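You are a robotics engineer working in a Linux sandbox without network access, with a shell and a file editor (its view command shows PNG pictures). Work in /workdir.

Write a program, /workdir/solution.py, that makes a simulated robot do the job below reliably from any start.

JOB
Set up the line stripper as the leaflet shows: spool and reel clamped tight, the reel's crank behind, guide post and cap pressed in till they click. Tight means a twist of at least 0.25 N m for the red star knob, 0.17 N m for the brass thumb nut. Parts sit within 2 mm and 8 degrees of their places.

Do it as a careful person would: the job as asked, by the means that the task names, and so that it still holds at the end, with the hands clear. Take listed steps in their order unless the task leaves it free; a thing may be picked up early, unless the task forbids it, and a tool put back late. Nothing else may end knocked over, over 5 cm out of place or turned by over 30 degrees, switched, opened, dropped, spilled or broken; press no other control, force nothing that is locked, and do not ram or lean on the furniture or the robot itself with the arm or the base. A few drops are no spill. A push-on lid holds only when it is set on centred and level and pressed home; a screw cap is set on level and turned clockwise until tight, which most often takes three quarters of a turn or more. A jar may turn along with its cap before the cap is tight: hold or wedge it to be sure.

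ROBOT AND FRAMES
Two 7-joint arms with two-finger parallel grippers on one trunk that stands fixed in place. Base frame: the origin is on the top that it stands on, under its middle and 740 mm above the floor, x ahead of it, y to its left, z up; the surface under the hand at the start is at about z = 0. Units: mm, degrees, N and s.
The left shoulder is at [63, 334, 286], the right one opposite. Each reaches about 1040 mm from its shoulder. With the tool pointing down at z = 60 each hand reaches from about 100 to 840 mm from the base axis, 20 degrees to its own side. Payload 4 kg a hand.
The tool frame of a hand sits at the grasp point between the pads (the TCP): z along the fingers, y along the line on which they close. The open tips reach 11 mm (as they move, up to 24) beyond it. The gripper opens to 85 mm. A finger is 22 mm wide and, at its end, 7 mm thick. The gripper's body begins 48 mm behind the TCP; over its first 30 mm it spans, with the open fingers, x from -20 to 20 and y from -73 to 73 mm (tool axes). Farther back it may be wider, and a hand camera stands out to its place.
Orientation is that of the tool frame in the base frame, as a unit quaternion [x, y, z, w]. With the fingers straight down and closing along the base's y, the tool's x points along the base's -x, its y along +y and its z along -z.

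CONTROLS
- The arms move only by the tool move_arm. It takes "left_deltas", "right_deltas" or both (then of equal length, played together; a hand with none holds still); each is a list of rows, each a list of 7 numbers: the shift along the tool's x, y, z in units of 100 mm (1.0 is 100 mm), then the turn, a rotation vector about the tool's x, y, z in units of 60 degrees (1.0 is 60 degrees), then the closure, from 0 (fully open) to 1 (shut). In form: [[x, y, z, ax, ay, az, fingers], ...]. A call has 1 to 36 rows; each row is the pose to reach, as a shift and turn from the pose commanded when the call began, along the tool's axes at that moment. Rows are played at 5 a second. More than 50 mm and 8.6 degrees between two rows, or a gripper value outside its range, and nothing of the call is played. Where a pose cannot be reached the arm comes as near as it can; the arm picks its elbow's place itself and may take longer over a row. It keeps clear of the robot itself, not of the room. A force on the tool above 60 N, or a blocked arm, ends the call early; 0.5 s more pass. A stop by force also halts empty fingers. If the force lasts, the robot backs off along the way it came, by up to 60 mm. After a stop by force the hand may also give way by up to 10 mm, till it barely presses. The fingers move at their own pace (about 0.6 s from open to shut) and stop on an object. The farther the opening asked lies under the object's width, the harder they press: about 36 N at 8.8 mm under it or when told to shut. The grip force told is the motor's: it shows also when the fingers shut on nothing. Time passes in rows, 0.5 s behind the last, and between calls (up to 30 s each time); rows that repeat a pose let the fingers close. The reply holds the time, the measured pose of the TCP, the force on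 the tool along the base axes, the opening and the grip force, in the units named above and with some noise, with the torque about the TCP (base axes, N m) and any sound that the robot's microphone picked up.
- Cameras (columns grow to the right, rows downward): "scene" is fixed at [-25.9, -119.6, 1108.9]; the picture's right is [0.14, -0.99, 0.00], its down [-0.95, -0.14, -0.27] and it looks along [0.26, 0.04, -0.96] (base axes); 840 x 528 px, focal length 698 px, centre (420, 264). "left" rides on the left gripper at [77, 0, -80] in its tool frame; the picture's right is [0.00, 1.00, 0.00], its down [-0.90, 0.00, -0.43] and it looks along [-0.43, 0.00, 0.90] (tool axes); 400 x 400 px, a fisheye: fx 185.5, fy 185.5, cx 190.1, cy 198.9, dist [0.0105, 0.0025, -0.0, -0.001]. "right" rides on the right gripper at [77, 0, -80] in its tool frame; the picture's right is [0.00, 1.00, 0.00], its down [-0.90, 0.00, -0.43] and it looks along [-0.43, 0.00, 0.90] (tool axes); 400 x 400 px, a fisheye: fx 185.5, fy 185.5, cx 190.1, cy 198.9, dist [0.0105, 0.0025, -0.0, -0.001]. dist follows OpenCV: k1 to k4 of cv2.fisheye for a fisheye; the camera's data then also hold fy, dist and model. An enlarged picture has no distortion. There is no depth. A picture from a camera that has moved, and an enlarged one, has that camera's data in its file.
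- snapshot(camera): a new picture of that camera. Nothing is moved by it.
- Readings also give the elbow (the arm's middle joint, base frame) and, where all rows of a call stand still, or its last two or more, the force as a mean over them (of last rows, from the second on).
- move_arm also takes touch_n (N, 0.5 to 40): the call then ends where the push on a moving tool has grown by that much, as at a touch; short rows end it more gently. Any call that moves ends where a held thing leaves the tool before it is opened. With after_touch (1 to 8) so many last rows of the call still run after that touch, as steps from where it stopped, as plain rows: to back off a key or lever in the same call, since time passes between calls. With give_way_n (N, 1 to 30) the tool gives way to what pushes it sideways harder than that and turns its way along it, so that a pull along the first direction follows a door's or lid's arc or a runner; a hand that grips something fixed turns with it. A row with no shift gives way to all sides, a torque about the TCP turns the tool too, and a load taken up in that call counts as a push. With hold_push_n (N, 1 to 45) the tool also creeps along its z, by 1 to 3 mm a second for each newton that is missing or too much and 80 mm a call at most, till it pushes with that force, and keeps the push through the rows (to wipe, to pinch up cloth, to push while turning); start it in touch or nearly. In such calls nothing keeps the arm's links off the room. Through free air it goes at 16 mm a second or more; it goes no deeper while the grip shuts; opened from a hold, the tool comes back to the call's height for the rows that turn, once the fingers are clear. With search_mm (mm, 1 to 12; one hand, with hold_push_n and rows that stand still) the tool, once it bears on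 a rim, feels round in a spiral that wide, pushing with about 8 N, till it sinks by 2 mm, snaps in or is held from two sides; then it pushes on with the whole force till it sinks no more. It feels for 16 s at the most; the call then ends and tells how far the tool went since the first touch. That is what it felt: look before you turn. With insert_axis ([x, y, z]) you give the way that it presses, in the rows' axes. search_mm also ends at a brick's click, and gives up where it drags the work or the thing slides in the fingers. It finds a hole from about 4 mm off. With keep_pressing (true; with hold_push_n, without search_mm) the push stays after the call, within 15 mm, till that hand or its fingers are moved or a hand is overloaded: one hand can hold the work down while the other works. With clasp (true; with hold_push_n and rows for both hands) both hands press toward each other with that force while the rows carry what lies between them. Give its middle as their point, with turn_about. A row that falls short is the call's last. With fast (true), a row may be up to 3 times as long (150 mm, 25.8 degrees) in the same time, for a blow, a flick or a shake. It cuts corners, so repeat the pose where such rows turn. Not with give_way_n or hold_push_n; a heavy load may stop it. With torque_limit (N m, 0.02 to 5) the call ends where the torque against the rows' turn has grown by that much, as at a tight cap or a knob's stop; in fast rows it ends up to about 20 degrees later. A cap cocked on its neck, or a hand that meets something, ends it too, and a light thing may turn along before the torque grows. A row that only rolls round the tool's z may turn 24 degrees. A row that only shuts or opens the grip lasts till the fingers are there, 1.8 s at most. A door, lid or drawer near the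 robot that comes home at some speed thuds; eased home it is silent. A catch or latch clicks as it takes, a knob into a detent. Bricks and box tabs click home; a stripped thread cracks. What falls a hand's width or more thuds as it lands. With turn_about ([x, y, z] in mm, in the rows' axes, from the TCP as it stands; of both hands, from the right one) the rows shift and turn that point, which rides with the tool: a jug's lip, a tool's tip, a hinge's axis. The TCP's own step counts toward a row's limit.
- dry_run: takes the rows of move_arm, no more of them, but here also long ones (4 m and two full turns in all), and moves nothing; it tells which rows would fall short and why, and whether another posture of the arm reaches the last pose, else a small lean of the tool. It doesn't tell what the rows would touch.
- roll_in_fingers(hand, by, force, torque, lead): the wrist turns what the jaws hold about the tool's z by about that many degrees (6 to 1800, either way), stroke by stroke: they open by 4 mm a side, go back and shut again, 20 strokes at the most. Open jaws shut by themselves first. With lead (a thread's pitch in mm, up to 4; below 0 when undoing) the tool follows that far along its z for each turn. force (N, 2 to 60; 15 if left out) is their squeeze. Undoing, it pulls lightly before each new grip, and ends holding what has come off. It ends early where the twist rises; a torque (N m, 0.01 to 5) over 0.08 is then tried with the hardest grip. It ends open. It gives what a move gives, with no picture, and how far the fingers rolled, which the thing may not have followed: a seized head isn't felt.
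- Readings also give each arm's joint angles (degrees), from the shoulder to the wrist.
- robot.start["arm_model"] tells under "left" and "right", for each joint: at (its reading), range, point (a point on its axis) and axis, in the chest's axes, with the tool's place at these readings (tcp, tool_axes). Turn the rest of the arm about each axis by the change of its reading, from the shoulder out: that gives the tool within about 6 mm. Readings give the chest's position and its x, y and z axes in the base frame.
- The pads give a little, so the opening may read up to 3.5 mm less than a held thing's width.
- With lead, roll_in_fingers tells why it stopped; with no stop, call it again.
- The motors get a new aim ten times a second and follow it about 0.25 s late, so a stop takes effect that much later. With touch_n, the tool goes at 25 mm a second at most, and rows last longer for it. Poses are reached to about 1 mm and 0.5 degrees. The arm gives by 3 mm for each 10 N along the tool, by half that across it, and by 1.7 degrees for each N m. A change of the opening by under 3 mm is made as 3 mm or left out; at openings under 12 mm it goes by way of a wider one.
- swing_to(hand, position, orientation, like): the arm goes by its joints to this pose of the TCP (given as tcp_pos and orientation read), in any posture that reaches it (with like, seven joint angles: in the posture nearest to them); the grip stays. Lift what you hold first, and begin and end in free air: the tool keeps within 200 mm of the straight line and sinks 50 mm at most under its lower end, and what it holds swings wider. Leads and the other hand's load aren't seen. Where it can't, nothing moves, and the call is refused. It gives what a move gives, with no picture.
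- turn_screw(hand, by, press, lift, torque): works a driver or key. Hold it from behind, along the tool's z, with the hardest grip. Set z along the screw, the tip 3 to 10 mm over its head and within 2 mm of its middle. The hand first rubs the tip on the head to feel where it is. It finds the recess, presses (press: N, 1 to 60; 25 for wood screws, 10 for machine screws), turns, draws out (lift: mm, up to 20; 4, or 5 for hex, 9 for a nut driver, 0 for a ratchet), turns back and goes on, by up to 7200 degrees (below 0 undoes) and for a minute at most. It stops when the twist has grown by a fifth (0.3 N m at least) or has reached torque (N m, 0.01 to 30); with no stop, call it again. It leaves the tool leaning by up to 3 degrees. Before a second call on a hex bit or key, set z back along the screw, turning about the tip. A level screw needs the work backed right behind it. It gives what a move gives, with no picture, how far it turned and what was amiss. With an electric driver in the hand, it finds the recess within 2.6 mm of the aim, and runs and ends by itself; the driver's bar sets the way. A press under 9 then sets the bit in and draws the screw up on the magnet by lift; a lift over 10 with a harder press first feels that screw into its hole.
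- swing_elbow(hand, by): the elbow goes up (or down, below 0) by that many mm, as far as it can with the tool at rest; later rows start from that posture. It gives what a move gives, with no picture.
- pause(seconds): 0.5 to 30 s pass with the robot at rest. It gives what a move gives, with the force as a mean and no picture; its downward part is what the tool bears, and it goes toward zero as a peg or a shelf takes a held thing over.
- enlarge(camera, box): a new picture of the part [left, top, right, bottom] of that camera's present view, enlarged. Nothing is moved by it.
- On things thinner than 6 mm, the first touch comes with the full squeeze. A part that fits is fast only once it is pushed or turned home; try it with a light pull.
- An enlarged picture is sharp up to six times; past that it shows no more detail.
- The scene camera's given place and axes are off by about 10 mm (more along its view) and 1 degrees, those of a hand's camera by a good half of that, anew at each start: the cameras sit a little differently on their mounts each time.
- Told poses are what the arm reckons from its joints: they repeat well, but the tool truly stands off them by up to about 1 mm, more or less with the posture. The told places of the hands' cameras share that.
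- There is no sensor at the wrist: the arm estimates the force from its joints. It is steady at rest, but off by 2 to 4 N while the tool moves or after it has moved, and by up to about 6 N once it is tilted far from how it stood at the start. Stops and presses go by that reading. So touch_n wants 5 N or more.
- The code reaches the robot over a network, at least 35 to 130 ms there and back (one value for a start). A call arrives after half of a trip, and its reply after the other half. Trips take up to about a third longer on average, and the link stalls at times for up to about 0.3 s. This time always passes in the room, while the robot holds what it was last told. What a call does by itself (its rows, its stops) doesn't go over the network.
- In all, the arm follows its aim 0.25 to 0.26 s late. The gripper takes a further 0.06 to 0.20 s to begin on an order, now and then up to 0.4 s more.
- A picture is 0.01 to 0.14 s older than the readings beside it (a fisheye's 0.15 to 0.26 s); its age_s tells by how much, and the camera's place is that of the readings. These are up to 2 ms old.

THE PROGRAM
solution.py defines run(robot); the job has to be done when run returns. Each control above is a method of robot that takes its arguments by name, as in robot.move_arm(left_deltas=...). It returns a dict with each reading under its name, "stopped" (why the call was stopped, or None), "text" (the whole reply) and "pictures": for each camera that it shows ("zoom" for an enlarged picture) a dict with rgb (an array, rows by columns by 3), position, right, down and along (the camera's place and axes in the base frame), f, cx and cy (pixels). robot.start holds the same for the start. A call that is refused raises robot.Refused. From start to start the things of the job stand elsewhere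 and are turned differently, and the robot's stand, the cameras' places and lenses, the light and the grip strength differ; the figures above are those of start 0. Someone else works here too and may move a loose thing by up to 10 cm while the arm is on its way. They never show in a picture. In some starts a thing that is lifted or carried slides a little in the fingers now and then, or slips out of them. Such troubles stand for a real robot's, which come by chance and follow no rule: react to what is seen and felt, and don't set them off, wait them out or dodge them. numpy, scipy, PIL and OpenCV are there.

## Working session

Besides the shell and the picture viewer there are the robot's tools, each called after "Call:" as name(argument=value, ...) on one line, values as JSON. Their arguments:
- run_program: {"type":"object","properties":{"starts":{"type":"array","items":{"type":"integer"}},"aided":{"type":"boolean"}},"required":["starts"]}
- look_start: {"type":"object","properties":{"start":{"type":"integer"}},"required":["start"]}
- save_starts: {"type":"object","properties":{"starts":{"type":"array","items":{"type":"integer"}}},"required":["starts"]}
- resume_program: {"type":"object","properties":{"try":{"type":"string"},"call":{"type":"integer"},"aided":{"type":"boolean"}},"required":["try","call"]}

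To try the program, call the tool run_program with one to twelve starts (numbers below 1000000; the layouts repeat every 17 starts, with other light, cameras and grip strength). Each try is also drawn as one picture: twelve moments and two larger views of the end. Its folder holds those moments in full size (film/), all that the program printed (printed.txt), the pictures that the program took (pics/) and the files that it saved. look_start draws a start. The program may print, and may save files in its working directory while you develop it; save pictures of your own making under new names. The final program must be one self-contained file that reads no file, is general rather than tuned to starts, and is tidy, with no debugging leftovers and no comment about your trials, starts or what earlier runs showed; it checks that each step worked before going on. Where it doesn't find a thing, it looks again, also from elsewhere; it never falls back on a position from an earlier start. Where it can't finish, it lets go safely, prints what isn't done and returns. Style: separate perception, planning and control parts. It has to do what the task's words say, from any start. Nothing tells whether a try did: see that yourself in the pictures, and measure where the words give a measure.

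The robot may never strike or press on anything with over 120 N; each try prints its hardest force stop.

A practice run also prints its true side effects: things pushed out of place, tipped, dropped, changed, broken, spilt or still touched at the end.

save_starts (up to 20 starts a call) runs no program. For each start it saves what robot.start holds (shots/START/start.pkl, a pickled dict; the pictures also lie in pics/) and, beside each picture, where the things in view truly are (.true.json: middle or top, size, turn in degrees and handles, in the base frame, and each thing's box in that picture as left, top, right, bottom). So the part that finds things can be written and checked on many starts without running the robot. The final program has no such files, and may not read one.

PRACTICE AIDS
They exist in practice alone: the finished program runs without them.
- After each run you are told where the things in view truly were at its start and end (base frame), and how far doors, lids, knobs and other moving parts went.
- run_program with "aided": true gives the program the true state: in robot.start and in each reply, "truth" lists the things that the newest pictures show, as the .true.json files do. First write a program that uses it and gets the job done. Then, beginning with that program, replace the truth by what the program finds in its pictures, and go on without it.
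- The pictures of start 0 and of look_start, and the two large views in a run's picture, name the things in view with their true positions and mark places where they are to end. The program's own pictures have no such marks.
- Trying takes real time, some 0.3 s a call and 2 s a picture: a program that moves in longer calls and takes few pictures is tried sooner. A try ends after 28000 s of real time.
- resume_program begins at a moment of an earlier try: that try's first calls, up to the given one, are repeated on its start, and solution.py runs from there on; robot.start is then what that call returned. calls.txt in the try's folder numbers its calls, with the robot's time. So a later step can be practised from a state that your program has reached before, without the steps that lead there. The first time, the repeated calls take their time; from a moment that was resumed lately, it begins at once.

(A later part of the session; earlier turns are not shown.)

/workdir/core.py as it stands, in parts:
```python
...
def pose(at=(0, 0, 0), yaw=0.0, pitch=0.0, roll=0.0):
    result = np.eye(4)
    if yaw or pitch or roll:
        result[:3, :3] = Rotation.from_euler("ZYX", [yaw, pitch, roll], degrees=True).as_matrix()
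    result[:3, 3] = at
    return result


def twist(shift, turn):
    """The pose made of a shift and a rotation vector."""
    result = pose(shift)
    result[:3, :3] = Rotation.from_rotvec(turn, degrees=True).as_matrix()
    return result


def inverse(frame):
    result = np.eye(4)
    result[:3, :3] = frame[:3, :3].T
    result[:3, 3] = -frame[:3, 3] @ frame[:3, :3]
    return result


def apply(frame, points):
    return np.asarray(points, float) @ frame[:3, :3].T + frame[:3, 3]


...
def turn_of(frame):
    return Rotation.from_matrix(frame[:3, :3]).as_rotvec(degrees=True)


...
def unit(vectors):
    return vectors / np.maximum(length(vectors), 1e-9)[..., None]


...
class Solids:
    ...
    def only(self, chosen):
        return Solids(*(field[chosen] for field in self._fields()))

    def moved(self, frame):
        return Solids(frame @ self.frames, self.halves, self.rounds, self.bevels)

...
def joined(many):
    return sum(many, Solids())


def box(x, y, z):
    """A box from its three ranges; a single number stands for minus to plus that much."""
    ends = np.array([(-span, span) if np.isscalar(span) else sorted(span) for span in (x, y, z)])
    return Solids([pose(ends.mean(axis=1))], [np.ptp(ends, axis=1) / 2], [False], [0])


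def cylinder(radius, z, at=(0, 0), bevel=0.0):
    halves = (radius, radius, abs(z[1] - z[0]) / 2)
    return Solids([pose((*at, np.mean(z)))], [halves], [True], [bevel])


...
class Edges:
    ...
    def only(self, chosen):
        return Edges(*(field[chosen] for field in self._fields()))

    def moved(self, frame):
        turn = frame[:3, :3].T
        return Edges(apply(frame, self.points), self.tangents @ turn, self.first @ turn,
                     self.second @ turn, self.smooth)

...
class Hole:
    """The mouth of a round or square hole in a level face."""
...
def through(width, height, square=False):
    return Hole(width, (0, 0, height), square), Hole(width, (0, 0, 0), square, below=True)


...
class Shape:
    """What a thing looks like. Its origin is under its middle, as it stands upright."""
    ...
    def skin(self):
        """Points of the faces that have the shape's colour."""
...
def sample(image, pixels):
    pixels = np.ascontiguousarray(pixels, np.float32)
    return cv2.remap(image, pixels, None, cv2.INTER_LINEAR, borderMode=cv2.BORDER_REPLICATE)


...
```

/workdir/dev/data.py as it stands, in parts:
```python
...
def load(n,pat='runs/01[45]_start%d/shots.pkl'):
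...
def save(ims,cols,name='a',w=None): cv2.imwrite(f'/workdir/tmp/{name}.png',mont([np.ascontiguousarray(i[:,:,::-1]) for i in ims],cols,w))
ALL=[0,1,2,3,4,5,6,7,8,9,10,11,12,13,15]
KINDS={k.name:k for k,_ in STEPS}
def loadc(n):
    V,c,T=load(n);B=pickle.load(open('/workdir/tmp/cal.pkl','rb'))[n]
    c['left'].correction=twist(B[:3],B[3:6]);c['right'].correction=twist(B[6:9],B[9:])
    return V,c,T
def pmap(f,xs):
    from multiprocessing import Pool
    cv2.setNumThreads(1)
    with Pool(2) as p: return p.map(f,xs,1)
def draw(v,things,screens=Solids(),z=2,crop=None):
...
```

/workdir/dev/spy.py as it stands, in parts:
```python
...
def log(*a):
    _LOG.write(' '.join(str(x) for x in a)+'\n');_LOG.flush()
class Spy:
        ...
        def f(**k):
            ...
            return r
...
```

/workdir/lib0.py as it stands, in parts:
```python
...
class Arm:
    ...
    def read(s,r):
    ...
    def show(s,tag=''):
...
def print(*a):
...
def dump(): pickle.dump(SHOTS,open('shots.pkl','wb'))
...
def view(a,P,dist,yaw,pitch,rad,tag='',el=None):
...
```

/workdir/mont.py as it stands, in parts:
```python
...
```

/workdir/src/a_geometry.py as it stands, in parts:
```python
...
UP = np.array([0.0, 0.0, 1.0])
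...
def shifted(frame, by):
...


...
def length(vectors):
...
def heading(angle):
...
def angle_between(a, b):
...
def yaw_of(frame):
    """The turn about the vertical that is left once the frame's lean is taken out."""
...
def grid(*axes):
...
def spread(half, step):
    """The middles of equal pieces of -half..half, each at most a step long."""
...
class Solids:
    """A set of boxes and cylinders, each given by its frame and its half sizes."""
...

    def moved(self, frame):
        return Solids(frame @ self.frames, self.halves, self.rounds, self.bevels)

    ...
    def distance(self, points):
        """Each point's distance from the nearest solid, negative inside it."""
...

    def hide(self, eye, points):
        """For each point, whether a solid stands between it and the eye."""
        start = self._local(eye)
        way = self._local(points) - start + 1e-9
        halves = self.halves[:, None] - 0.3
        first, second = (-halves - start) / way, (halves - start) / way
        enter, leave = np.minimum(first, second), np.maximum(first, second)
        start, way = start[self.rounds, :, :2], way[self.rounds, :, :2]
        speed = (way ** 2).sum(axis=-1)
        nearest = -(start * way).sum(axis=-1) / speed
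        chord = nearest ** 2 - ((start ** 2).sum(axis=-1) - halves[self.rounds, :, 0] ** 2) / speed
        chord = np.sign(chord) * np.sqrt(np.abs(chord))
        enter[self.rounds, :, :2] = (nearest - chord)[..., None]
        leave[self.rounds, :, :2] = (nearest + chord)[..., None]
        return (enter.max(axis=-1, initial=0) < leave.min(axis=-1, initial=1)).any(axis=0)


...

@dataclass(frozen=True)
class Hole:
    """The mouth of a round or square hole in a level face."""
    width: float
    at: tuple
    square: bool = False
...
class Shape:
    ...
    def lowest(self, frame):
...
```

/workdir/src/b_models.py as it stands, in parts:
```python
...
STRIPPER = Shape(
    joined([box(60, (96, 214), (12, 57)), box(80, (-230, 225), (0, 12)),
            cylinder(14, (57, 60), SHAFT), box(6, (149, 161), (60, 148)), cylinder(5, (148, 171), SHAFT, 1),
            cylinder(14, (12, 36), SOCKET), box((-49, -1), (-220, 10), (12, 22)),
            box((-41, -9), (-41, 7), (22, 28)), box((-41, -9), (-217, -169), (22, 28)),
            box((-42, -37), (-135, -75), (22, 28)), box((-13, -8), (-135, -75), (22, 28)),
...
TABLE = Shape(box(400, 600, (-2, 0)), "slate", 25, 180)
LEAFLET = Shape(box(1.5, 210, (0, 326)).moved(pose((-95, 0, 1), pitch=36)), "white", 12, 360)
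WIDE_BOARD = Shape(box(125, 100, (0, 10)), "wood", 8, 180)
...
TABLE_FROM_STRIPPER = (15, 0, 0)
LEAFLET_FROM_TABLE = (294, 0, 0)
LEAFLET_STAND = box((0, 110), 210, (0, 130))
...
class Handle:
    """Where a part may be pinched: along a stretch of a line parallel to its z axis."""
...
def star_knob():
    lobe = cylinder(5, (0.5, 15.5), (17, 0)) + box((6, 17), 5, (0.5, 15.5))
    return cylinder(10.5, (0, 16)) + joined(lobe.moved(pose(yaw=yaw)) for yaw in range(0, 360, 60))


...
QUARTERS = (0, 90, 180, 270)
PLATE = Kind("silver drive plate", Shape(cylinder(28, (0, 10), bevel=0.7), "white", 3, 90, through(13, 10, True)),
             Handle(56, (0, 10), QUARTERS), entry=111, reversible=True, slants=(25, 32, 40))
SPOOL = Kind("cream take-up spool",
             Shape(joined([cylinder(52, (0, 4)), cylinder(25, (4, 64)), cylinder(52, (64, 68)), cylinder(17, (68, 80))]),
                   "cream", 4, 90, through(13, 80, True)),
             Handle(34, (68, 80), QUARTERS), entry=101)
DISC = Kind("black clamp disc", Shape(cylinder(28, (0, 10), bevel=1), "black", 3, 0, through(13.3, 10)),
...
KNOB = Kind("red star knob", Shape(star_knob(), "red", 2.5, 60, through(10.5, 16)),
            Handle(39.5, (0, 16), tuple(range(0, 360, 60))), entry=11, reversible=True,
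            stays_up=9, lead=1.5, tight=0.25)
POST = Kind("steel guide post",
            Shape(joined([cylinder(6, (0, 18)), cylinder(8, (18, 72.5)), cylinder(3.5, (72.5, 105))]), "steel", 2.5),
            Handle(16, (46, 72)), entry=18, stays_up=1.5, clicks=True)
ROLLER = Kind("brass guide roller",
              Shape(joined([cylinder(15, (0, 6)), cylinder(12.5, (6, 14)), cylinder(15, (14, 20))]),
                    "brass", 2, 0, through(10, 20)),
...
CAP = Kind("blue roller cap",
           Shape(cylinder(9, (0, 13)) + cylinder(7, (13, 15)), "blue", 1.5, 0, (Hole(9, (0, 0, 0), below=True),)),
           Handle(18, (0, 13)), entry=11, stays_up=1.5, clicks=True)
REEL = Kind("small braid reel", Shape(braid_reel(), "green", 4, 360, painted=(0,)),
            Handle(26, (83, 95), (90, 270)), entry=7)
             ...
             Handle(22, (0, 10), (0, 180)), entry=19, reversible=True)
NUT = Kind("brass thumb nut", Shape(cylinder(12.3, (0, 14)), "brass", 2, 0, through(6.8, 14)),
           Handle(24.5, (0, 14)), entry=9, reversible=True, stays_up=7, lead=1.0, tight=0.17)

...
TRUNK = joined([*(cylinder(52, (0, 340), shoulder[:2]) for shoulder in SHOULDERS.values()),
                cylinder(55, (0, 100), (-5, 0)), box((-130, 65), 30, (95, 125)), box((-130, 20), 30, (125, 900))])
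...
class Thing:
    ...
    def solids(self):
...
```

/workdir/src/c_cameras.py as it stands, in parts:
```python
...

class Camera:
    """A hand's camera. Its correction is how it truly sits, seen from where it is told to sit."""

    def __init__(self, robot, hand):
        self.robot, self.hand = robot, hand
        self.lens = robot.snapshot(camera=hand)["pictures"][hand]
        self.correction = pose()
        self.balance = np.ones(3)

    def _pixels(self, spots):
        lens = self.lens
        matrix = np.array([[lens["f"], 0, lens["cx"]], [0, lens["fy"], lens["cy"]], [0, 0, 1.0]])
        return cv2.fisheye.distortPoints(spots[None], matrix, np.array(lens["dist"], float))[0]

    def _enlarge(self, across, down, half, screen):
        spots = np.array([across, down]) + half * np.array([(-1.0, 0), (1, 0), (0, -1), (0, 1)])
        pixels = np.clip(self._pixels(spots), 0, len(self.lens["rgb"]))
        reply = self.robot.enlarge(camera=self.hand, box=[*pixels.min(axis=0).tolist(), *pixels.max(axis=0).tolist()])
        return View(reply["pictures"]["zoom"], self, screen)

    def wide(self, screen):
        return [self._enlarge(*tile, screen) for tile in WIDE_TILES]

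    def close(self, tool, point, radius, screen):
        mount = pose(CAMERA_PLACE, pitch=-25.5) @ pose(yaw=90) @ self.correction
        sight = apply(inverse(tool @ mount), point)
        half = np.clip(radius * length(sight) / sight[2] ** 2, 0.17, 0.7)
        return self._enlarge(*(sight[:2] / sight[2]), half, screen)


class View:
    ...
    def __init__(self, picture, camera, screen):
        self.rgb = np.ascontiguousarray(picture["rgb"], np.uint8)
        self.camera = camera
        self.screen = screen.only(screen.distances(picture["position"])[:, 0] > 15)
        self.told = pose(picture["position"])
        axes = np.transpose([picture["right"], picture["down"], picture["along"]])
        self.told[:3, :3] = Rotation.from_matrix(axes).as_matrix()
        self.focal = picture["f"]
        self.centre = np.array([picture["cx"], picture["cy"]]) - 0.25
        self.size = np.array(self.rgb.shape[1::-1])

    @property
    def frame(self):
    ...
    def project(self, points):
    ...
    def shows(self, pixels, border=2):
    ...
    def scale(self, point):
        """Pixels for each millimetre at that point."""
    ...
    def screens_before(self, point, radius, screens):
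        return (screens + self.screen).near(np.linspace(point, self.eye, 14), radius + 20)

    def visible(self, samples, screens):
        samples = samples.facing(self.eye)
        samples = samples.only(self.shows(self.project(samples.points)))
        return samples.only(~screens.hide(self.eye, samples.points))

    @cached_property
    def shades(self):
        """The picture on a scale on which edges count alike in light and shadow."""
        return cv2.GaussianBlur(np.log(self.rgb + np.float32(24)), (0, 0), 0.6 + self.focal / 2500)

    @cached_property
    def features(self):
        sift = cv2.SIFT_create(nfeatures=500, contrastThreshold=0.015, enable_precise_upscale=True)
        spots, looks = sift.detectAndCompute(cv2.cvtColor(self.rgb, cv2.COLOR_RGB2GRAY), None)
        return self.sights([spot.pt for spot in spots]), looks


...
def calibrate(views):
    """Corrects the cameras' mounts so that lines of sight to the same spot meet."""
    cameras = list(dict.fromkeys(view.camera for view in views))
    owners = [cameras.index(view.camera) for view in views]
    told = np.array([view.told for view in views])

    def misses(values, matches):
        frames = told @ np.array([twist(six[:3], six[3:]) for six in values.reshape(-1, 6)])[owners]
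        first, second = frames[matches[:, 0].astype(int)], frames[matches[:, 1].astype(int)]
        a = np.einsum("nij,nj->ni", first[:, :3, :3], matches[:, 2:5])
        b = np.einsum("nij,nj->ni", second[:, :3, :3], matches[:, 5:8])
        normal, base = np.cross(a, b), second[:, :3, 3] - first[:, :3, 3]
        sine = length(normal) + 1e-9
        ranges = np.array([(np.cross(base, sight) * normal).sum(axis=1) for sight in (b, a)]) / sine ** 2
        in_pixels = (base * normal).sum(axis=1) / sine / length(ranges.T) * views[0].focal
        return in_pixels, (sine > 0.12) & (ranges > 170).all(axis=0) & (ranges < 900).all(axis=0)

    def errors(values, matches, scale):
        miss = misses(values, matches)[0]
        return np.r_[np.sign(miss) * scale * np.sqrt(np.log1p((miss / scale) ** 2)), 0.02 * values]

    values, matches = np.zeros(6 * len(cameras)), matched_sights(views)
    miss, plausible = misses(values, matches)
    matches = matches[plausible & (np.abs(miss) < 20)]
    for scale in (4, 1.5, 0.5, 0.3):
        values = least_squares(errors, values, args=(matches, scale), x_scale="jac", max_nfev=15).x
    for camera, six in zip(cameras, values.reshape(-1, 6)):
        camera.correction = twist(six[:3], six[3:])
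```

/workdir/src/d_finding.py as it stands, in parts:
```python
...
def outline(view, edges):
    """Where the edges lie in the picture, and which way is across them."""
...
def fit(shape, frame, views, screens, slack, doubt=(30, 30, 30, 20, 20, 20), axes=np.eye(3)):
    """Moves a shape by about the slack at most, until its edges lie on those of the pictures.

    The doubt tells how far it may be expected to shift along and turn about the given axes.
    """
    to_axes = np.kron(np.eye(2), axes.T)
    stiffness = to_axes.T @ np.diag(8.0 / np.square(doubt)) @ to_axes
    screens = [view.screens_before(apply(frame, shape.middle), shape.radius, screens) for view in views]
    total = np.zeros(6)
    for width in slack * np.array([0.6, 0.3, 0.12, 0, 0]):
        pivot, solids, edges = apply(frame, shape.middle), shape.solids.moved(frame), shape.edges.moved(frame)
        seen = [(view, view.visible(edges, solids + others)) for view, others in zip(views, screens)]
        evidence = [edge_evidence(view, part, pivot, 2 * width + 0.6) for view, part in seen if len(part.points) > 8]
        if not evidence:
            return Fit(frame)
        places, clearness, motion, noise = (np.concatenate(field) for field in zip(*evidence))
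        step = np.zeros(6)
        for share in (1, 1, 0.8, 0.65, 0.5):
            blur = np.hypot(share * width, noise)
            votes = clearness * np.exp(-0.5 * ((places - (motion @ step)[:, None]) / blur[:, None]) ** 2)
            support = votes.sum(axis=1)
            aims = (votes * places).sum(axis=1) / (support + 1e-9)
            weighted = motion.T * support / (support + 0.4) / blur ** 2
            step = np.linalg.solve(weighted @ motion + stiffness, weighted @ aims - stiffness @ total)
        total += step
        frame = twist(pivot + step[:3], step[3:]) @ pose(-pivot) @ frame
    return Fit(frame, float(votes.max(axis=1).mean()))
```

View /workdir/tmp/a.png

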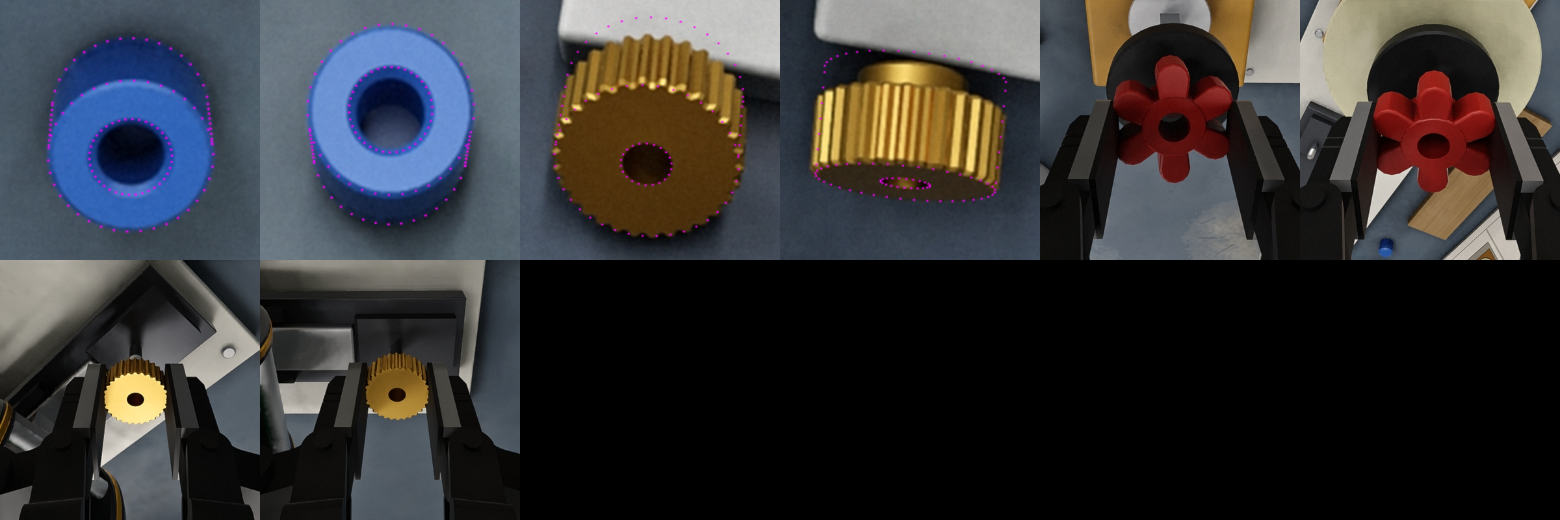

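```bash
cd /workdir && python3 - <<'EOF'
s=open('src/b_models.py').read()
def rep(a,b):
    global s
    assert a in s,a
    s=s.replace(a,b)
rep('''    lobe = cylinder(5, (0.5, 15.5), (17, 0)) + box((6, 17), 5, (0.5, 15.5))
    return cylinder(10.5, (0, 16))''','''    lobe = cylinder(5.2, (4, 15.5), (16.7, 0)) + box((6, 16.7), 5.2, (4, 15.5))
    return cylinder(11, (0, 16))''')
rep('bevel=0.7), "white", 3, 90, through(13, 10, True)','bevel=1), "white", 3, 90, through(12.6, 10, True)')
rep('''cylinder(52, (0, 4)), cylinder(25, (4, 64)), cylinder(52, (64, 68)), cylinder(17, (68, 80))]),
                   "cream", 4, 90, through(13, 80, True)),
             Handle(34, (68, 80)''','''cylinder(52, (0, 4.5)), cylinder(25, (4, 65)), cylinder(52, (64.5, 69)),
                           cylinder(16.8, (69, 80))]), "cream", 4, 90, through(12.6, 80, True)),
             Handle(34, (69, 80)''')
rep('entry=11, reversible=True,\n            stays_up=9','entry=11, stays_up=9')
rep('cylinder(8, (18, 72.5)), cylinder(3.5, (72.5, 105))]), "steel", 2.5)','cylinder(8, (18, 72)), cylinder(3.5, (71, 105), bevel=1)]),\n                  "white", 3)')
rep('cylinder(15, (0, 6)), cylinder(12.5, (6, 14)), cylinder(15, (14, 20))','cylinder(15, (0, 8)), cylinder(13, (8, 12)), cylinder(15, (12, 20))')
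rep('(Hole(9, (0, 0, 0), below=True),)),','(Hole(8.4, (0, 0, 0), below=True),)),')
rep('''Shape(cylinder(12.3, (0, 14)), "brass", 2, 0, through(6.8, 14)),
           Handle(24.5, (0, 14)), entry=9, reversible=True,''','''Shape(cylinder(12.1, (4, 14)) + cylinder(7, (0, 4)), "brass", 2, 0, through(6.6, 14)),
           Handle(24.5, (4, 14)), entry=9,''')
open('src/b_models.py','w').write(s)
s=open('src/c_cameras.py').read()
rep('''        camera.correction = twist(six[:3], six[3:])
''','''        camera.correction = twist(six[:3], six[3:])


def white_balance(views):
    """The gains that make the brightest things in the views, white paper and white paint, neutral."""
    pixels = np.concatenate([cv2.resize(view.rgb, (80, 80), interpolation=cv2.INTER_AREA) for view in views])
    pixels = pixels[pixels.max(axis=-1) < 248].astype(float)
    brightest = pixels[pixels.min(axis=1) >= np.percentile(pixels.min(axis=1), 92)]
    return np.median(brightest[:, 1:2] / brightest, axis=0)
''')
rep('''    @cached_property
    def features(self):''','''    @cached_property
    def tints(self):
        """For each pixel the logarithms of red over green, of blue over green and of its lightness."""
        red, green, blue = cv2.split(np.log(cv2.GaussianBlur(np.float32(self.rgb * self.camera.balance), (0, 0), 1) + 8))
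        return red - green, blue - green, green - np.log(255)

    @cached_property
    def features(self):''')
open('src/c_cameras.py','w').write(s)
s=open('dev/data.py').read()
rep("B[9:])\n","B[9:])\n    for k in c.values(): k.balance=white_balance([v for v in V if v.camera is k and v.tag=='cal'])\n")
open('dev/data.py','w').write(s)
EOF
./py tmp/t2.py
cat > tmp/t3.py <<'EOF'
from dev.data import *
R=pickle.load(open('tmp/fits.pkl','rb'))
def job(n):
    V,c,T=loadc(n);out=[]
    things=[(t['name'],KINDS[t['name']].shape,F) for m,t,I,F,sc in R if m==n]
    things+=[('wood',WIDE_BOARD,pose((*t['centre'][:2],0),t['yaw']+90)) for t in T if t['name']=='parts board' and t['size'][1]>200]
    things+=[('leaflet',LEAFLET,pose((*t['centre'][:2],0),t['yaw']+90)) for t in T if t['name']=='leaflet']
    scr=TRUNK+joined(s.solids.moved(F) for _,s,F in things)
    things.append(('table',Shape(box((150,190),200,(-1,0)),'',5),pose()))
    for nm,s,F in things:
        for v in V:
            if v.tag not in('cal','survey',nm): continue
            e=v.visible(s.skin.moved(F),v.screens_before(apply(F,s.middle),s.radius,scr))
            e=e.only((unit(v.eye-e.points)*e.first).sum(1)>.5)
            if len(e.points)>10: out.append((nm,np.median(sample(np.dstack(v.tints),v.project(e.points)[None])[0],0)))
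    return out
if __name__=='__main__':
    O=sum(pmap(job,ALL),[])
    for nm in dict(O): print(nm,*np.percentile([x for m,x in O if m==nm],[2,15,50,85,98],axis=0).T)
EOF
./py tmp/t3.py
```

```text
silver drive plate 15 med [-0. 0.15 0.05 0.44 -0.08 0.71] sd [0.78 0.51 0.7 1.12 0.38 0.1 ] min 0.5
cream take-up spool 15 med [ 0.03 -0.14 -0.1 0.24 -0.07 0.67] sd [0.64 0.42 0.44 0.28 0.45 0.08] min 0.48
black clamp disc 15 med [-0.05 -0.24 -0.32 0.5 0. 0.81] sd [0.32 0.36 0.62 0.98 0. 0.08] min 0.66
red star knob 15 med [-0.02 0.04 -0.33 0.48 -0.05 0.72] sd [0.4 0.58 0.6 0.46 0.79 0.07] min 0.55
steel guide post 15 med [-0.13 -0.22 -0.35 0.25 -0. 0.59] sd [0.68 0.63 0.79 0.68 0. 0.06] min 0.49
brass guide roller 15 med [-0.09 -0.23 -0.42 0.68 -0. 0.67] sd [0.46 0.85 1.1 0.68 0. 0.04] min 0.58
blue roller cap 15 med [ 0.03 -0.21 -1.03 0.59 -0. 0.68] sd [0.74 0.52 1.03 3.1 0. 0.07] min 0.52
small braid reel 15 med [-0.05 -0.05 -0.93 0.81 -0.38 0.35] sd [0.51 0.76 1.29 0.6 0.71 0.03] min 0.32
black foot clamp 30 med [ 0.15 -0.04 -0.42 1.43 -0.05 0.68] sd [0.51 0.51 0.77 1.16 0.52 0.04] min 0.6
brass thumb nut 29 med [ 0.26 0.02 -0.33 1.92 -0. 0.7 ] sd [0.49 0.6 0.68 0.82 0. 0.07] min 0.5
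silver drive plate [-0.04 -0.02 -0.02 -0.01 0.02] [-0.01 0.03 0.04 0.05 0.06] [-0.77 -0.4 -0.21 -0.04 0.03]
cream take-up spool [-0. 0. 0. 0.01 0.02] [-0.22 -0.16 -0.12 -0.1 -0.08] [-0.7 -0.42 -0.21 -0.11 -0.03]
black clamp disc [-0.06 -0.04 -0.02 0. 0.1 ] [-0.17 0.02 0.05 0.08 0.11] [-2.32 -1.52 -1.22 -0.92 -0.56]
brass guide roller [0.08 0.14 0.21 0.26 0.3 ] [-0.95 -0.85 -0.77 -0.59 -0.36] [-1.42 -0.96 -0.62 -0.25 -0.09]
small braid reel [-1.27 -1.19 -1.02 -0.85 -0.53] [-0.68 -0.61 -0.55 -0.48 -0.33] [-2.29 -1.82 -1.13 -0.87 -0.7 ]
black foot clamp [-0.06 -0.03 -0. 0.04 0.09] [-0.1 -0.01 0.03 0.07 0.11] [-2.33 -2.11 -1.9 -1.52 -1.25]
red star knob [0.42 0.59 0.94 1.16 1.33] [-0.11 -0.08 -0.04 0. 0.03] [-2.29 -1.58 -1.27 -0.79 -0.58]
steel guide post [-0.02 -0.01 0.02 0.1 0.15] [-0.2 -0.14 -0.02 0.02 0.04] [-1.36 -1.2 -0.99 -0.76 -0.51]
blue roller cap [-0.65 -0.58 -0.49 -0.4 -0.31] [0.45 0.49 0.56 0.62 0.69] [-1.39 -1.17 -0.99 -0.82 -0.69]
brass thumb nut [0.03 0.15 0.22 0.26 0.3 ] [-0.97 -0.89 -0.79 -0.6 -0.39] [-1.42 -0.95 -0.64 -0.25 -0.07]
wood [0.13 0.15 0.18 0.2 0.23] [-0.41 -0.37 -0.31 -0.26 -0.23] [-1.19 -0.93 -0.73 -0.53 -0.41]
leaflet [-0. 0. 0. 0.01 0.01] [-0.03 -0.01 -0. -0. -0. ] [-0.54 -0.31 -0.21 -0.13 -0.05]
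table [-0.16 -0.14 -0.12 -0.09 -0.01] [0. 0.1 0.12 0.14 0.17] [-1.05 -0.97 -0.83 -0.69 -0.23]
```

```bash
cd /workdir && python3 - <<'EOF'
def rep(a,b):
    global s
    assert a in s,a
    s=s.replace(a,b)
s=open('src/c_cameras.py').read()
rep('''

class Camera:''','''# The ranges of the logarithms of red over green, of blue over green and of lightness.
COLOURS = {"white": ((-0.06, 0.06), (-0.06, 0.09), (-0.9, 1)), "cream": ((-0.05, 0.08), (-0.3, -0.06), (-1.3, 1)),
           "black": ((-0.075, 0.12), (-0.15, 0.13), (-9, -0.5)), "steel": ((-0.06, 0.12), (-0.17, 0.08), (-1.6, 1)),
           "brass": ((0.0, 0.6), (-9, -0.46), (-9, 1)), "wood": ((0.09, 0.32), (-0.5, -0.18), (-9, 1)),
           "red": ((0.38, 9), (-0.25, 0.2), (-9, 1)), "blue": ((-9, -0.26), (0.35, 9), (-9, 1)),
           "green": ((-9, -0.35), (-9, -0.15), (-9, 1)), "slate": ((-0.24, -0.06), (0.04, 0.27), (-9, 1))}


class Camera:''')
rep('''        """For each pixel the logarithms of red over green, of blue over green and of its lightness."""
''','')
rep('''        return red - green, blue - green, green - np.log(255)
''','''        return cv2.merge([red - green, blue - green, green - np.float32(np.log(255))])

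    def mask(self, colour):
        lows, highs = zip(*COLOURS[colour])
        return np.float32(cv2.inRange(self.tints, lows, highs) > 0)

    def edge_field(self, shrink):
        """The picture's edges at a smaller size: for each pixel, a vector at twice their angle."""
        if shrink not in self._edge_fields:
            small = cv2.resize(self.shades, None, fx=1 / shrink, fy=1 / shrink, interpolation=cv2.INTER_AREA)
            x, y = cv2.Sobel(small, -1, 1, 0, scale=1 / 8), cv2.Sobel(small, -1, 0, 1, scale=1 / 8)
            xx, xy, yy = ((a * b).sum(axis=-1) for a, b in ((x, x), (x, y), (y, y)))
            field = np.dstack([xx - yy, 2 * xy]) / (xx + yy + 0.09 ** 2)[..., None]
            self._edge_fields[shrink] = cv2.GaussianBlur(field, (0, 0), 0.7)
        return self._edge_fields[shrink]
''')
rep('''        self.size = np.array(self.rgb.shape[1::-1])
''','''        self.size = np.array(self.rgb.shape[1::-1])
        self._edge_fields = {}
''')
rep("lows, highs = zip(*COLOURS[colour])","lows, highs = np.array(COLOURS[colour], float).T.copy()")
open('src/c_cameras.py','w').write(s)
s=open('src/a_geometry.py').read()
rep('''    @cached_property
    def radius(self):''','''    @cached_property
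    def heart(self):
        """The middle of what has the shape's colour."""
        return (self.skin.points.min(axis=0) + self.skin.points.max(axis=0)) / 2

    @cached_property
    def radius(self):''')
rep('''    def moved(self, frame):
        turn = frame''','''    def at_most(self, count):
        return self.only(np.argsort(np.arange(len(self.points)) * 0.618034 % 1)[:count])

    def moved(self, frame):
        turn = frame''')
rep('''    def hide(self, eye, points):''','''    def heights(self, points, levels):
        """Under each point, the highest of these levels at which a solid ends."""
        heights = np.zeros(len(points))
        for level in sorted(levels):
            heights[self.distance(points * (1, 1, 0) + UP * (level - 2.5)) < 0.5] = level
        return heights

    def hide(self, eye, points):''')
open('src/a_geometry.py','w').write(s)
s=open('src/b_models.py').read()
rep('"white", 3),\n            Handle(16','"steel", 3),\n            Handle(16')
open('src/b_models.py','w').write(s)
s=open('src/d_finding.py').read()
rep('''@dataclass
class Fit:
    frame: np.ndarray
    score: float = 0.0          # the share of the shape's edges that the pictures bear out
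''','''def colour_match(shape, frame, view, screens):
    """How well the shape's colour fills its outline and ends there, and how much of the shape shows."""
    skin = view.visible(shape.skin.at_most(300).moved(frame), shape.solids.moved(frame) + screens)
    weights = (unit(view.eye - skin.points) * skin.first).sum(axis=1)
    if len(weights) < 3:
        return 0.0, 1e-9
    pixels, ways = view.project(apply(frame, shape.edges.points)), heading(np.arange(0, 360, 20))[:, :2]
    around = pixels[(pixels @ ways.T).argmax(axis=0)] + ways * (2 + 1.5 * view.scale(frame[:3, 3]))
    mask = view.mask(shape.colour)
    inside = np.average(sample(mask, [view.project(skin.points)])[0], weights=weights)
    return min(1.0, 0.25 + inside) * (1 - 0.25 * sample(mask, [around]).mean()), weights.sum()


@dataclass
class Fit:
    shape: Shape
    frame: np.ndarray
    score: float = 0.0          # how far the pictures bear out the shape's edges and colour, from 0 to 1

    @property
    def middle(self):
        return apply(self.frame, self.shape.middle)

    def __lt__(self, other):
        return self.score < other.score
''')
rep("return Fit(frame)\n","return Fit(shape, frame)\n")
rep('''    return Fit(frame, float(votes.max(axis=1).mean()))
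''','''    matches, amounts = zip(*(colour_match(shape, frame, *pair) for pair in zip(views, screens)))
    return Fit(shape, frame, float(votes.max(axis=1).mean() * np.average(matches, weights=amounts)))


# ======================================================================================
# Perception: searching for things
# ======================================================================================

LEVELS = (10, 12, 22, 28, 57)       # the heights of the faces on which a part may lie


def best_views(views, points, screens, count):
    """Some views that show these points well, from different sides."""
    middle = points.mean(axis=0)
    worth = {}
    for view in views:
        shown = points[view.shows(view.project(points))]
        if len(shown):
            before = view.screens_before(middle, length(points - middle).max(), screens)
            worth[view] = (np.sum(~before.hide(view.eye, shown)) / len(points)) ** 2 * view.scale(middle) ** 0.5
    chosen = []
    while len(chosen) < count and max(worth.values(), default=0) > 0:
        chosen.append(max(worth, key=worth.get))
        sight = chosen[-1].eye - middle
        worth = {view: value * min(1, 0.5 + angle_between(view.eye - middle, sight) / 50)
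                 for view, value in worth.items() if view not in chosen}
    return chosen


def scan(shape, attitudes, spots, views, screens, pitch):
    """Tries the shape in each attitude at each spot: its heart over the spot, its lowest point level with it.
    Gives the best placing for each attitude."""
    middle = spots.mean(axis=0)
    edges = shape.edges.at_most(250 + 20 * len(shape.solids.frames))
    screens = [view.screens_before(middle, 2 * shape.radius, screens) for view in views]
    placings = []
    for attitude in attitudes:
        frame = shifted(attitude, middle - (*apply(attitude, shape.heart)[:2], shape.lowest(attitude)))
        heart, solids, moved = apply(frame, shape.heart), shape.solids.moved(frame), edges.moved(frame)
        scores, count = np.zeros(len(spots)), 10
        for view, others in zip(views, screens):
            pixels, across = outline(view, view.visible(moved, solids + others))
            if len(pixels):
                shrink = max(1, round(pitch * view.scale(heart) / 2))
                shifts = view.project(heart + spots - middle) - view.project(heart)
                field = sample(view.edge_field(shrink), (pixels + 0.5) / shrink - 0.5 + shifts[:, None] / shrink)
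                doubled = np.c_[across[:, 0] ** 2 - across[:, 1] ** 2, 2 * across[:, 0] * across[:, 1]]
                scores += field.reshape(len(spots), -1) @ np.float32(doubled.ravel())
                count += len(pixels)
        placings.append(Fit(shape, shifted(frame, spots[scores.argmax()] - middle), scores.max() / count))
    return sorted(placings, reverse=True)


def search_pitch(shape):
    return float(np.clip(shape.radius / 12, 2, 6))


def upright_attitudes(shape):
    step = np.degrees(1.6 * search_pitch(shape) / shape.radius) * (3 if shape.period == 90 else 1)
    return [pose(yaw=yaw) for yaw in spread(shape.period / 2, step)]


def tilted_attitudes(kind):
    spins = {0: (0,), 60: (0, 20, 40), 90: (0, 30, 60), 180: (0, 90), 360: QUARTERS}[kind.shape.period]
    step = np.degrees(2 * search_pitch(kind.shape) / kind.shape.radius)
    return [pose(yaw=yaw, pitch=tilt) @ pose(yaw=spin)
            for tilt in range(15, 91 if kind.reversible else 181, 15) for spin in spins
            for yaw in spread(180, step / (np.sin(np.radians(tilt)) + 0.02 if kind.shape.period in (0, 90) else 1))]


def coloured_patches(shape, area, views, screens, ground):
    """Patches of spots within the area (two corners) where the shape's colour shows, the clearest first."""
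    pitch, size = search_pitch(shape), length(shape.skin.points - shape.heart).mean()
    xs, ys = (np.arange(low, high, 2 * pitch) for low, high in zip(area[0][:2], area[1][:2]))
    floor = grid(xs, ys, [0])
    floor[:, 2] = ground.heights(floor, LEVELS)
    points = floor + UP * shape.skin.points[:, 2].max()
    votes, seen = np.zeros(len(points)), np.zeros(len(points))
    for view in views:
        pixels = view.project(points)
        shown = np.flatnonzero(view.shows(pixels))
        columns, rows = pixels[shown].round().astype(int).T
        votes[shown] += view.mask(shape.colour)[rows, columns]
        seen[shown] += 1
    voted = np.flatnonzero(votes > 0.2 * seen)
    covered = screens.hide(points[voted] + UP * 300, points[voted] + UP * 5)
    share = np.zeros(len(points))
    share[voted] = votes[voted] / seen[voted] * ~covered
    share = cv2.GaussianBlur(share.reshape(len(xs), -1), (0, 0), 0.2 * size / pitch)
    peak = cv2.dilate(share, np.ones((2 * int(0.4 * size / pitch) + 1,) * 2))
    share = np.where((share > 0.15) & (share > 0.7 * peak), share, 0).ravel()
    patches = []
    while share.any():
        within = (share > 0) & (length(floor - floor[share.argmax()]) < 20 + 0.4 * size)
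        share[within] = 0
        levels = sorted({0, 5.5, 11} if floor[within, 2].max() < 15 else set(floor[within, 2]))
        offsets = grid(spread(pitch, pitch), spread(pitch, pitch), levels if len(ground.frames) else [0])
        patches.append((floor[within, None] * (1, 1, 0) + offsets).reshape(-1, 3))
    return patches


def settle(shape, attitudes, spots, views, screens, tries=2, doubt=(30, 30, 30, 20, 20, 20)):
    """The best fit of the shape that starts from one of these attitudes and spots."""
    pitch = search_pitch(shape)
    return max(fit(shape, placing.frame, views, screens, 1.6 * pitch, doubt)
               for placing in scan(shape, attitudes, spots, views, screens, pitch)[:tries])


def find_flat(shape, attitudes, patches, views, screens):
    """Fits of a large thing that stands flat on the table, the best first."""
    fits = []
    for spots in patches:
        nominal = spots.mean(axis=0) + shape.edges.at_most(60).points - shape.heart * (1, 1, 0) + UP * 15
        fits.append(settle(shape, attitudes, spots, best_views(views, nominal, screens, 7), screens,
                           doubt=(30, 30, 0.01, 0.001, 0.001, 20)))
    return sorted(fits, reverse=True)


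def find_furniture(views, area):
    """The stripper, the table and the leaflet, or None if the stripper does not show."""
    askew = [pose(yaw=yaw) for yaw in range(-10, 11, 2)]
    patches = coloured_patches(STRIPPER, area, views, TRUNK, Solids())[:3]
    stripper = max(find_flat(STRIPPER, askew, patches, views, TRUNK), default=None)
    if stripper is None:
        return None
    screens = TRUNK + STRIPPER.solids.moved(stripper.frame)
    spots = apply(stripper.frame, grid(spread(50, 6), spread(140, 6), [0]) + LEAFLET_FROM_STRIPPER)
    leaflet, = find_flat(LEAFLET, askew, [spots], views, screens)
    spots = apply(stripper.frame, grid(spread(30, 6), spread(140, 6), [-2]) + TABLE_FROM_STRIPPER)
    table, = find_flat(TABLE, [pose(yaw=yaw_of(stripper.frame))], [spots], views,
                       screens + LEAFLET.solids.moved(leaflet.frame))
    return stripper, table, leaflet


def find_parts(kind, area, views, screens, ground, count=3):
    """Fits for the places in the area that look most like a part of this kind, the best first."""
    shape, places = kind.shape, []
    for spots in coloured_patches(shape, area, views, screens, ground)[:150]:
        nominal = spots.mean(axis=0) + shape.radius * 0.8 * heading(np.arange(0, 360, 45)) + UP * (shape.middle[2] + 12)
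        chosen = best_views(views, nominal, screens, 4)
        places.append((scan(shape, upright_attitudes(shape), spots, chosen, screens, search_pitch(shape))[0],
                       spots, chosen))
    fits = []
    for placing, spots, chosen in sorted(places, key=lambda place: -place[0].score)[:count]:
        found = fit(shape, placing.frame, chosen, screens, 1.6 * search_pitch(shape))
        found.first = found.score
        if kind is not REEL:
            found = max(found, settle(shape, tilted_attitudes(kind), spots, chosen, screens))
        fits.append(found)
    return sorted(fits, reverse=True)
''')
open('src/d_finding.py','w').write(s)
s=open('src/b_models.py').read()
rep("LEAFLET_FROM_TABLE = (294, 0, 0)","LEAFLET_FROM_STRIPPER = (309, 0, 0)")
open('src/b_models.py','w').write(s)
EOF
cat > tmp/t4.py <<'EOF'
from dev.data import *
def job(n):
    V,c,T=loadc(n);t0=time.time()
    W=[v for v in V if v.tag=='cal']
    F=find_furniture(W,((0,-500),(700,700)));L=[t for t in T if t['name']=='leaflet'][0]
    print(n,*[(f.frame[:2,3].round(1).tolist(),round(yaw_of(f.frame),1),round(f.score,2)) for f in F],F[1].frame[:2,3]-F[0].frame[:2,3],F[2].frame[:2,3]-L['centre'][:2],'%.1f'%(time.time()-t0),flush=True)
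    if n==6: save([draw(v,[(f.shape,f.frame) for f in F],z=1) for v in [v for v in V if v.tag in('cal','survey')][::6]][:8],4)
    return F
if __name__=='__main__':
    pickle.dump({n:[f.frame for f in F] for n,F in zip(ALL,pmap(job,ALL))},open('tmp/furn.pkl','wb'))
EOF
./py tmp/t4.py
```

```text
1 ([285.1, 99.3], 0.1, 0.54) ([301.5, 100.6], 0.0, 0.47) ([593.8, 101.6], 0.1, 0.43) [16.4 1.27] [-0.18 1.63] 3.5
0 ([285.2, 0.5], 0.0, 0.53) ([298.4, 1.4], 0.0, 0.48) ([594.1, 2.0], -0.0, 0.47) [13.27 0.95] [0.09 2.01] 3.8
2 ([285.0, -0.0], 0.1, 0.62) ([297.2, 0.5], -0.3, 0.41) ([588.4, -21.7], -2.6, 0.41) [12.2 0.52] [-0.63 0.26] 3.6
3 ([284.8, -50.4], 0.1, 0.51) ([296.7, -49.5], -0.1, 0.42) ([584.5, -76.3], 1.4, 0.43) [11.89 0.92] [-0.48 -1.25] 3.8
4 ([285.5, -200.1], 0.1, 0.56) ([297.1, -198.4], -0.0, 0.63) ([591.9, -205.4], 0.4, 0.37) [11.64 1.68] [ 0.95 -10.38] 3.1
5 ([284.9, 99.9], -0.1, 0.49) ([297.3, 102.1], -0.1, 0.32) ([589.7, 77.8], 1.7, 0.49) [12.4 2.2] [-0.34 -0.22] 3.5
6 ([234.9, 149.7], 0.1, 0.57) ([250.1, 149.7], 0.1, 0.4) ([538.7, 153.7], -3.2, 0.39) [15.16 0.01] [0.66 5.71] 2.4
7 ([285.3, -99.0], 0.1, 0.5) ([299.7, -97.3], -0.0, 0.49) ([598.8, -97.5], 0.1, 0.47) [14.41 1.73] [ 0.78 -0.46] 3.8
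8 ([285.8, 0.0], 0.1, 0.56) ([297.1, 0.9], -0.1, 0.48) ([594.5, -2.8], -0.0, 0.43) [11.32 0.91] [ 0.46 -2.82] 3.9
9 ([285.1, -100.3], 0.1, 0.62) ([297.7, -99.1], 0.0, 0.51) ([586.4, -119.6], 1.6, 0.48) [12.64 1.23] [ 0.45 -2.6 ] 3.8
10 ([285.4, 100.7], 0.1, 0.47) ([301.5, 102.5], 0.1, 0.38) ([587.4, 94.4], 2.4, 0.47) [16.11 1.77] [0.42 0.43] 3.5
11 ([284.7, 99.3], 0.3, 0.53) ([300.3, 99.3], 0.2, 0.4) ([574.8, 106.3], 0.4, 0.43) [15.56 -0. ] [-0.21 1.34] 3.6
12 ([285.3, -200.4], -0.0, 0.55) ([299.7, -202.8], -0.1, 0.5) ([592.3, -280.1], -2.0, 0.32) [14.38 -2.41] [ 1.32 19.9 ] 3.3
13 ([236.0, -149.9], 0.2, 0.46) ([249.0, -148.6], 0.1, 0.58) ([541.7, -149.5], -2.4, 0.44) [13.07 1.26] [-0.27 -3.53] 3.6
15 ([285.3, -99.1], 0.0, 0.55) ([299.6, -97.1], 0.0, 0.49) ([599.8, -102.0], -0.8, 0.39) [14.24 2. ] [ 0.81 -1.05] 3.8
```

View /workdir/tmp/a.png

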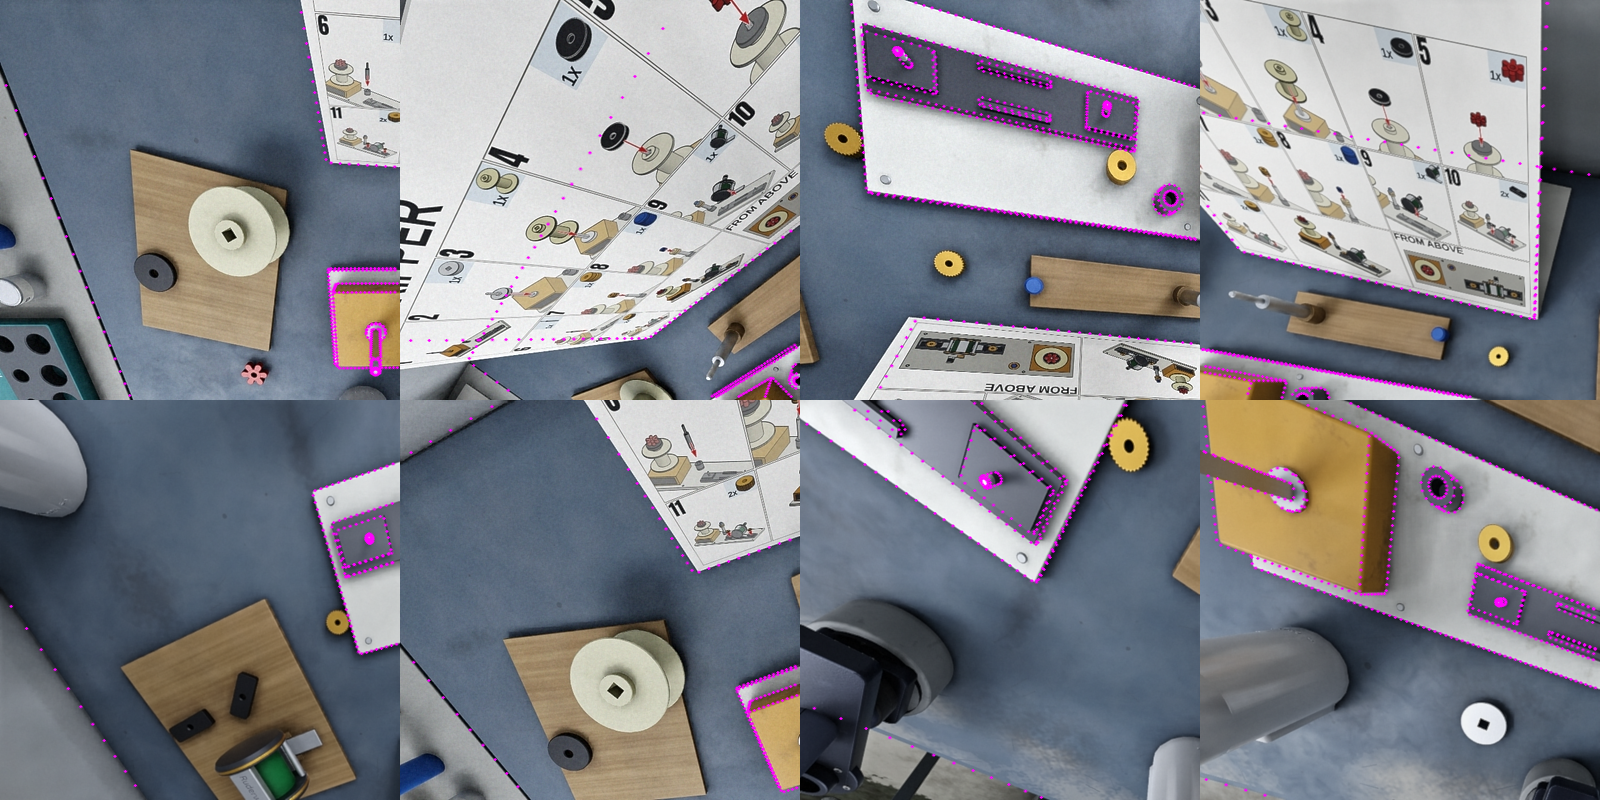

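```bash
cd /workdir && cat > ed.py <<'EOF'
import glob
class F:
    def __init__(s,n): s.p=glob.glob(f'/workdir/src/{n}_*.py')[0] if len(n)==1 else n;s.t=open(s.p).read()
    def rep(s,a,b):
        assert s.t.count(a)==1,(s.t.count(a),a);s.t=s.t.replace(a,b);return s.save()
    def cut(s,a,b,new=''):
        i=s.t.index(a);j=s.t.index(b,i+1) if b else len(s.t);s.t=s.t[:i]+new+s.t[j:];return s.save()
    def add(s,t): s.t+=t;return s.save()
    def save(s): open(s.p,'w').write(s.t);return s
EOF
python3 - <<'EOF'
from ed import F
F('b').rep("box(1.5, 210, (0, 326)).moved(pose((-95, 0, 1), pitch=36))","box(1, 210, (0, 297)).moved(pose((-95, 0, 1), pitch=27))")
EOF
cat > tmp/t5.py <<'EOF'
from dev.data import *
FU=pickle.load(open('tmp/furn.pkl','rb'))
for n in (0,3,6,12):
    V,c,T=loadc(n);L=[t for t in T if t['name']=='leaflet'][0];F0=pose((*L['centre'][:2],0),L['yaw']+90)
    f=fit(LEAFLET,F0,[v for v in V if v.tag in('cal','survey')],STRIPPER.solids.moved(FU[n][0]),12);e=inverse(F0)@f.frame;print(apply(e,(-95,0,1)),turn_of(e),f.score)
ims=[]
V,c,T=loadc(4);v=[v for v in V if v.tag=='cal'][3];L=[t for t in T if t['name']=='leaflet'][0]
ims.append(draw(v,[(LEAFLET,pose((*L['centre'][:2],0),L['yaw']+90))],z=1))
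for n in (4,2):
  V,c,T=loadc(n);t=[t for t in T if t['name']=='parts board' and t['size'][2]==16][0];B=pose((*t['centre'][:2],0),t['yaw']+90)
  v=best_views(V,apply(B,grid([-60,60],[-40,40],[16])),Solids(),1)[0]
  P=grid(np.arange(-133,133,2/3),np.arange(-133,133,2/3),[16]).reshape(399,399,3);im=sample(v.rgb,v.project(apply(B,P)));im[20::30]//=2;im[:,20::30]//=2;ims.append(im)
V,c,T=loadc(4);v=[v for v in V if v.tag=='cal'][9];ims.append(draw(v,[(Shape(TRUNK,'',6),pose())],z=1))
save(ims,4)
EOF
./py tmp/t5.py
```

```text
[-96.05 0.13 4.29] [ 0.04 2.91 -0. ] 0.7144337072024789
[-96.37 -1.06 4.64] [-0.16 2.95 0.35] 0.6822085221899239
[-95.29 0.19 4.57] [-0.02 2.85 -0.16] 0.6497042159694398
[-95.46 -0.62 3.58] [ 0.36 -0.13 -0.09] 0.5087840862491607
```

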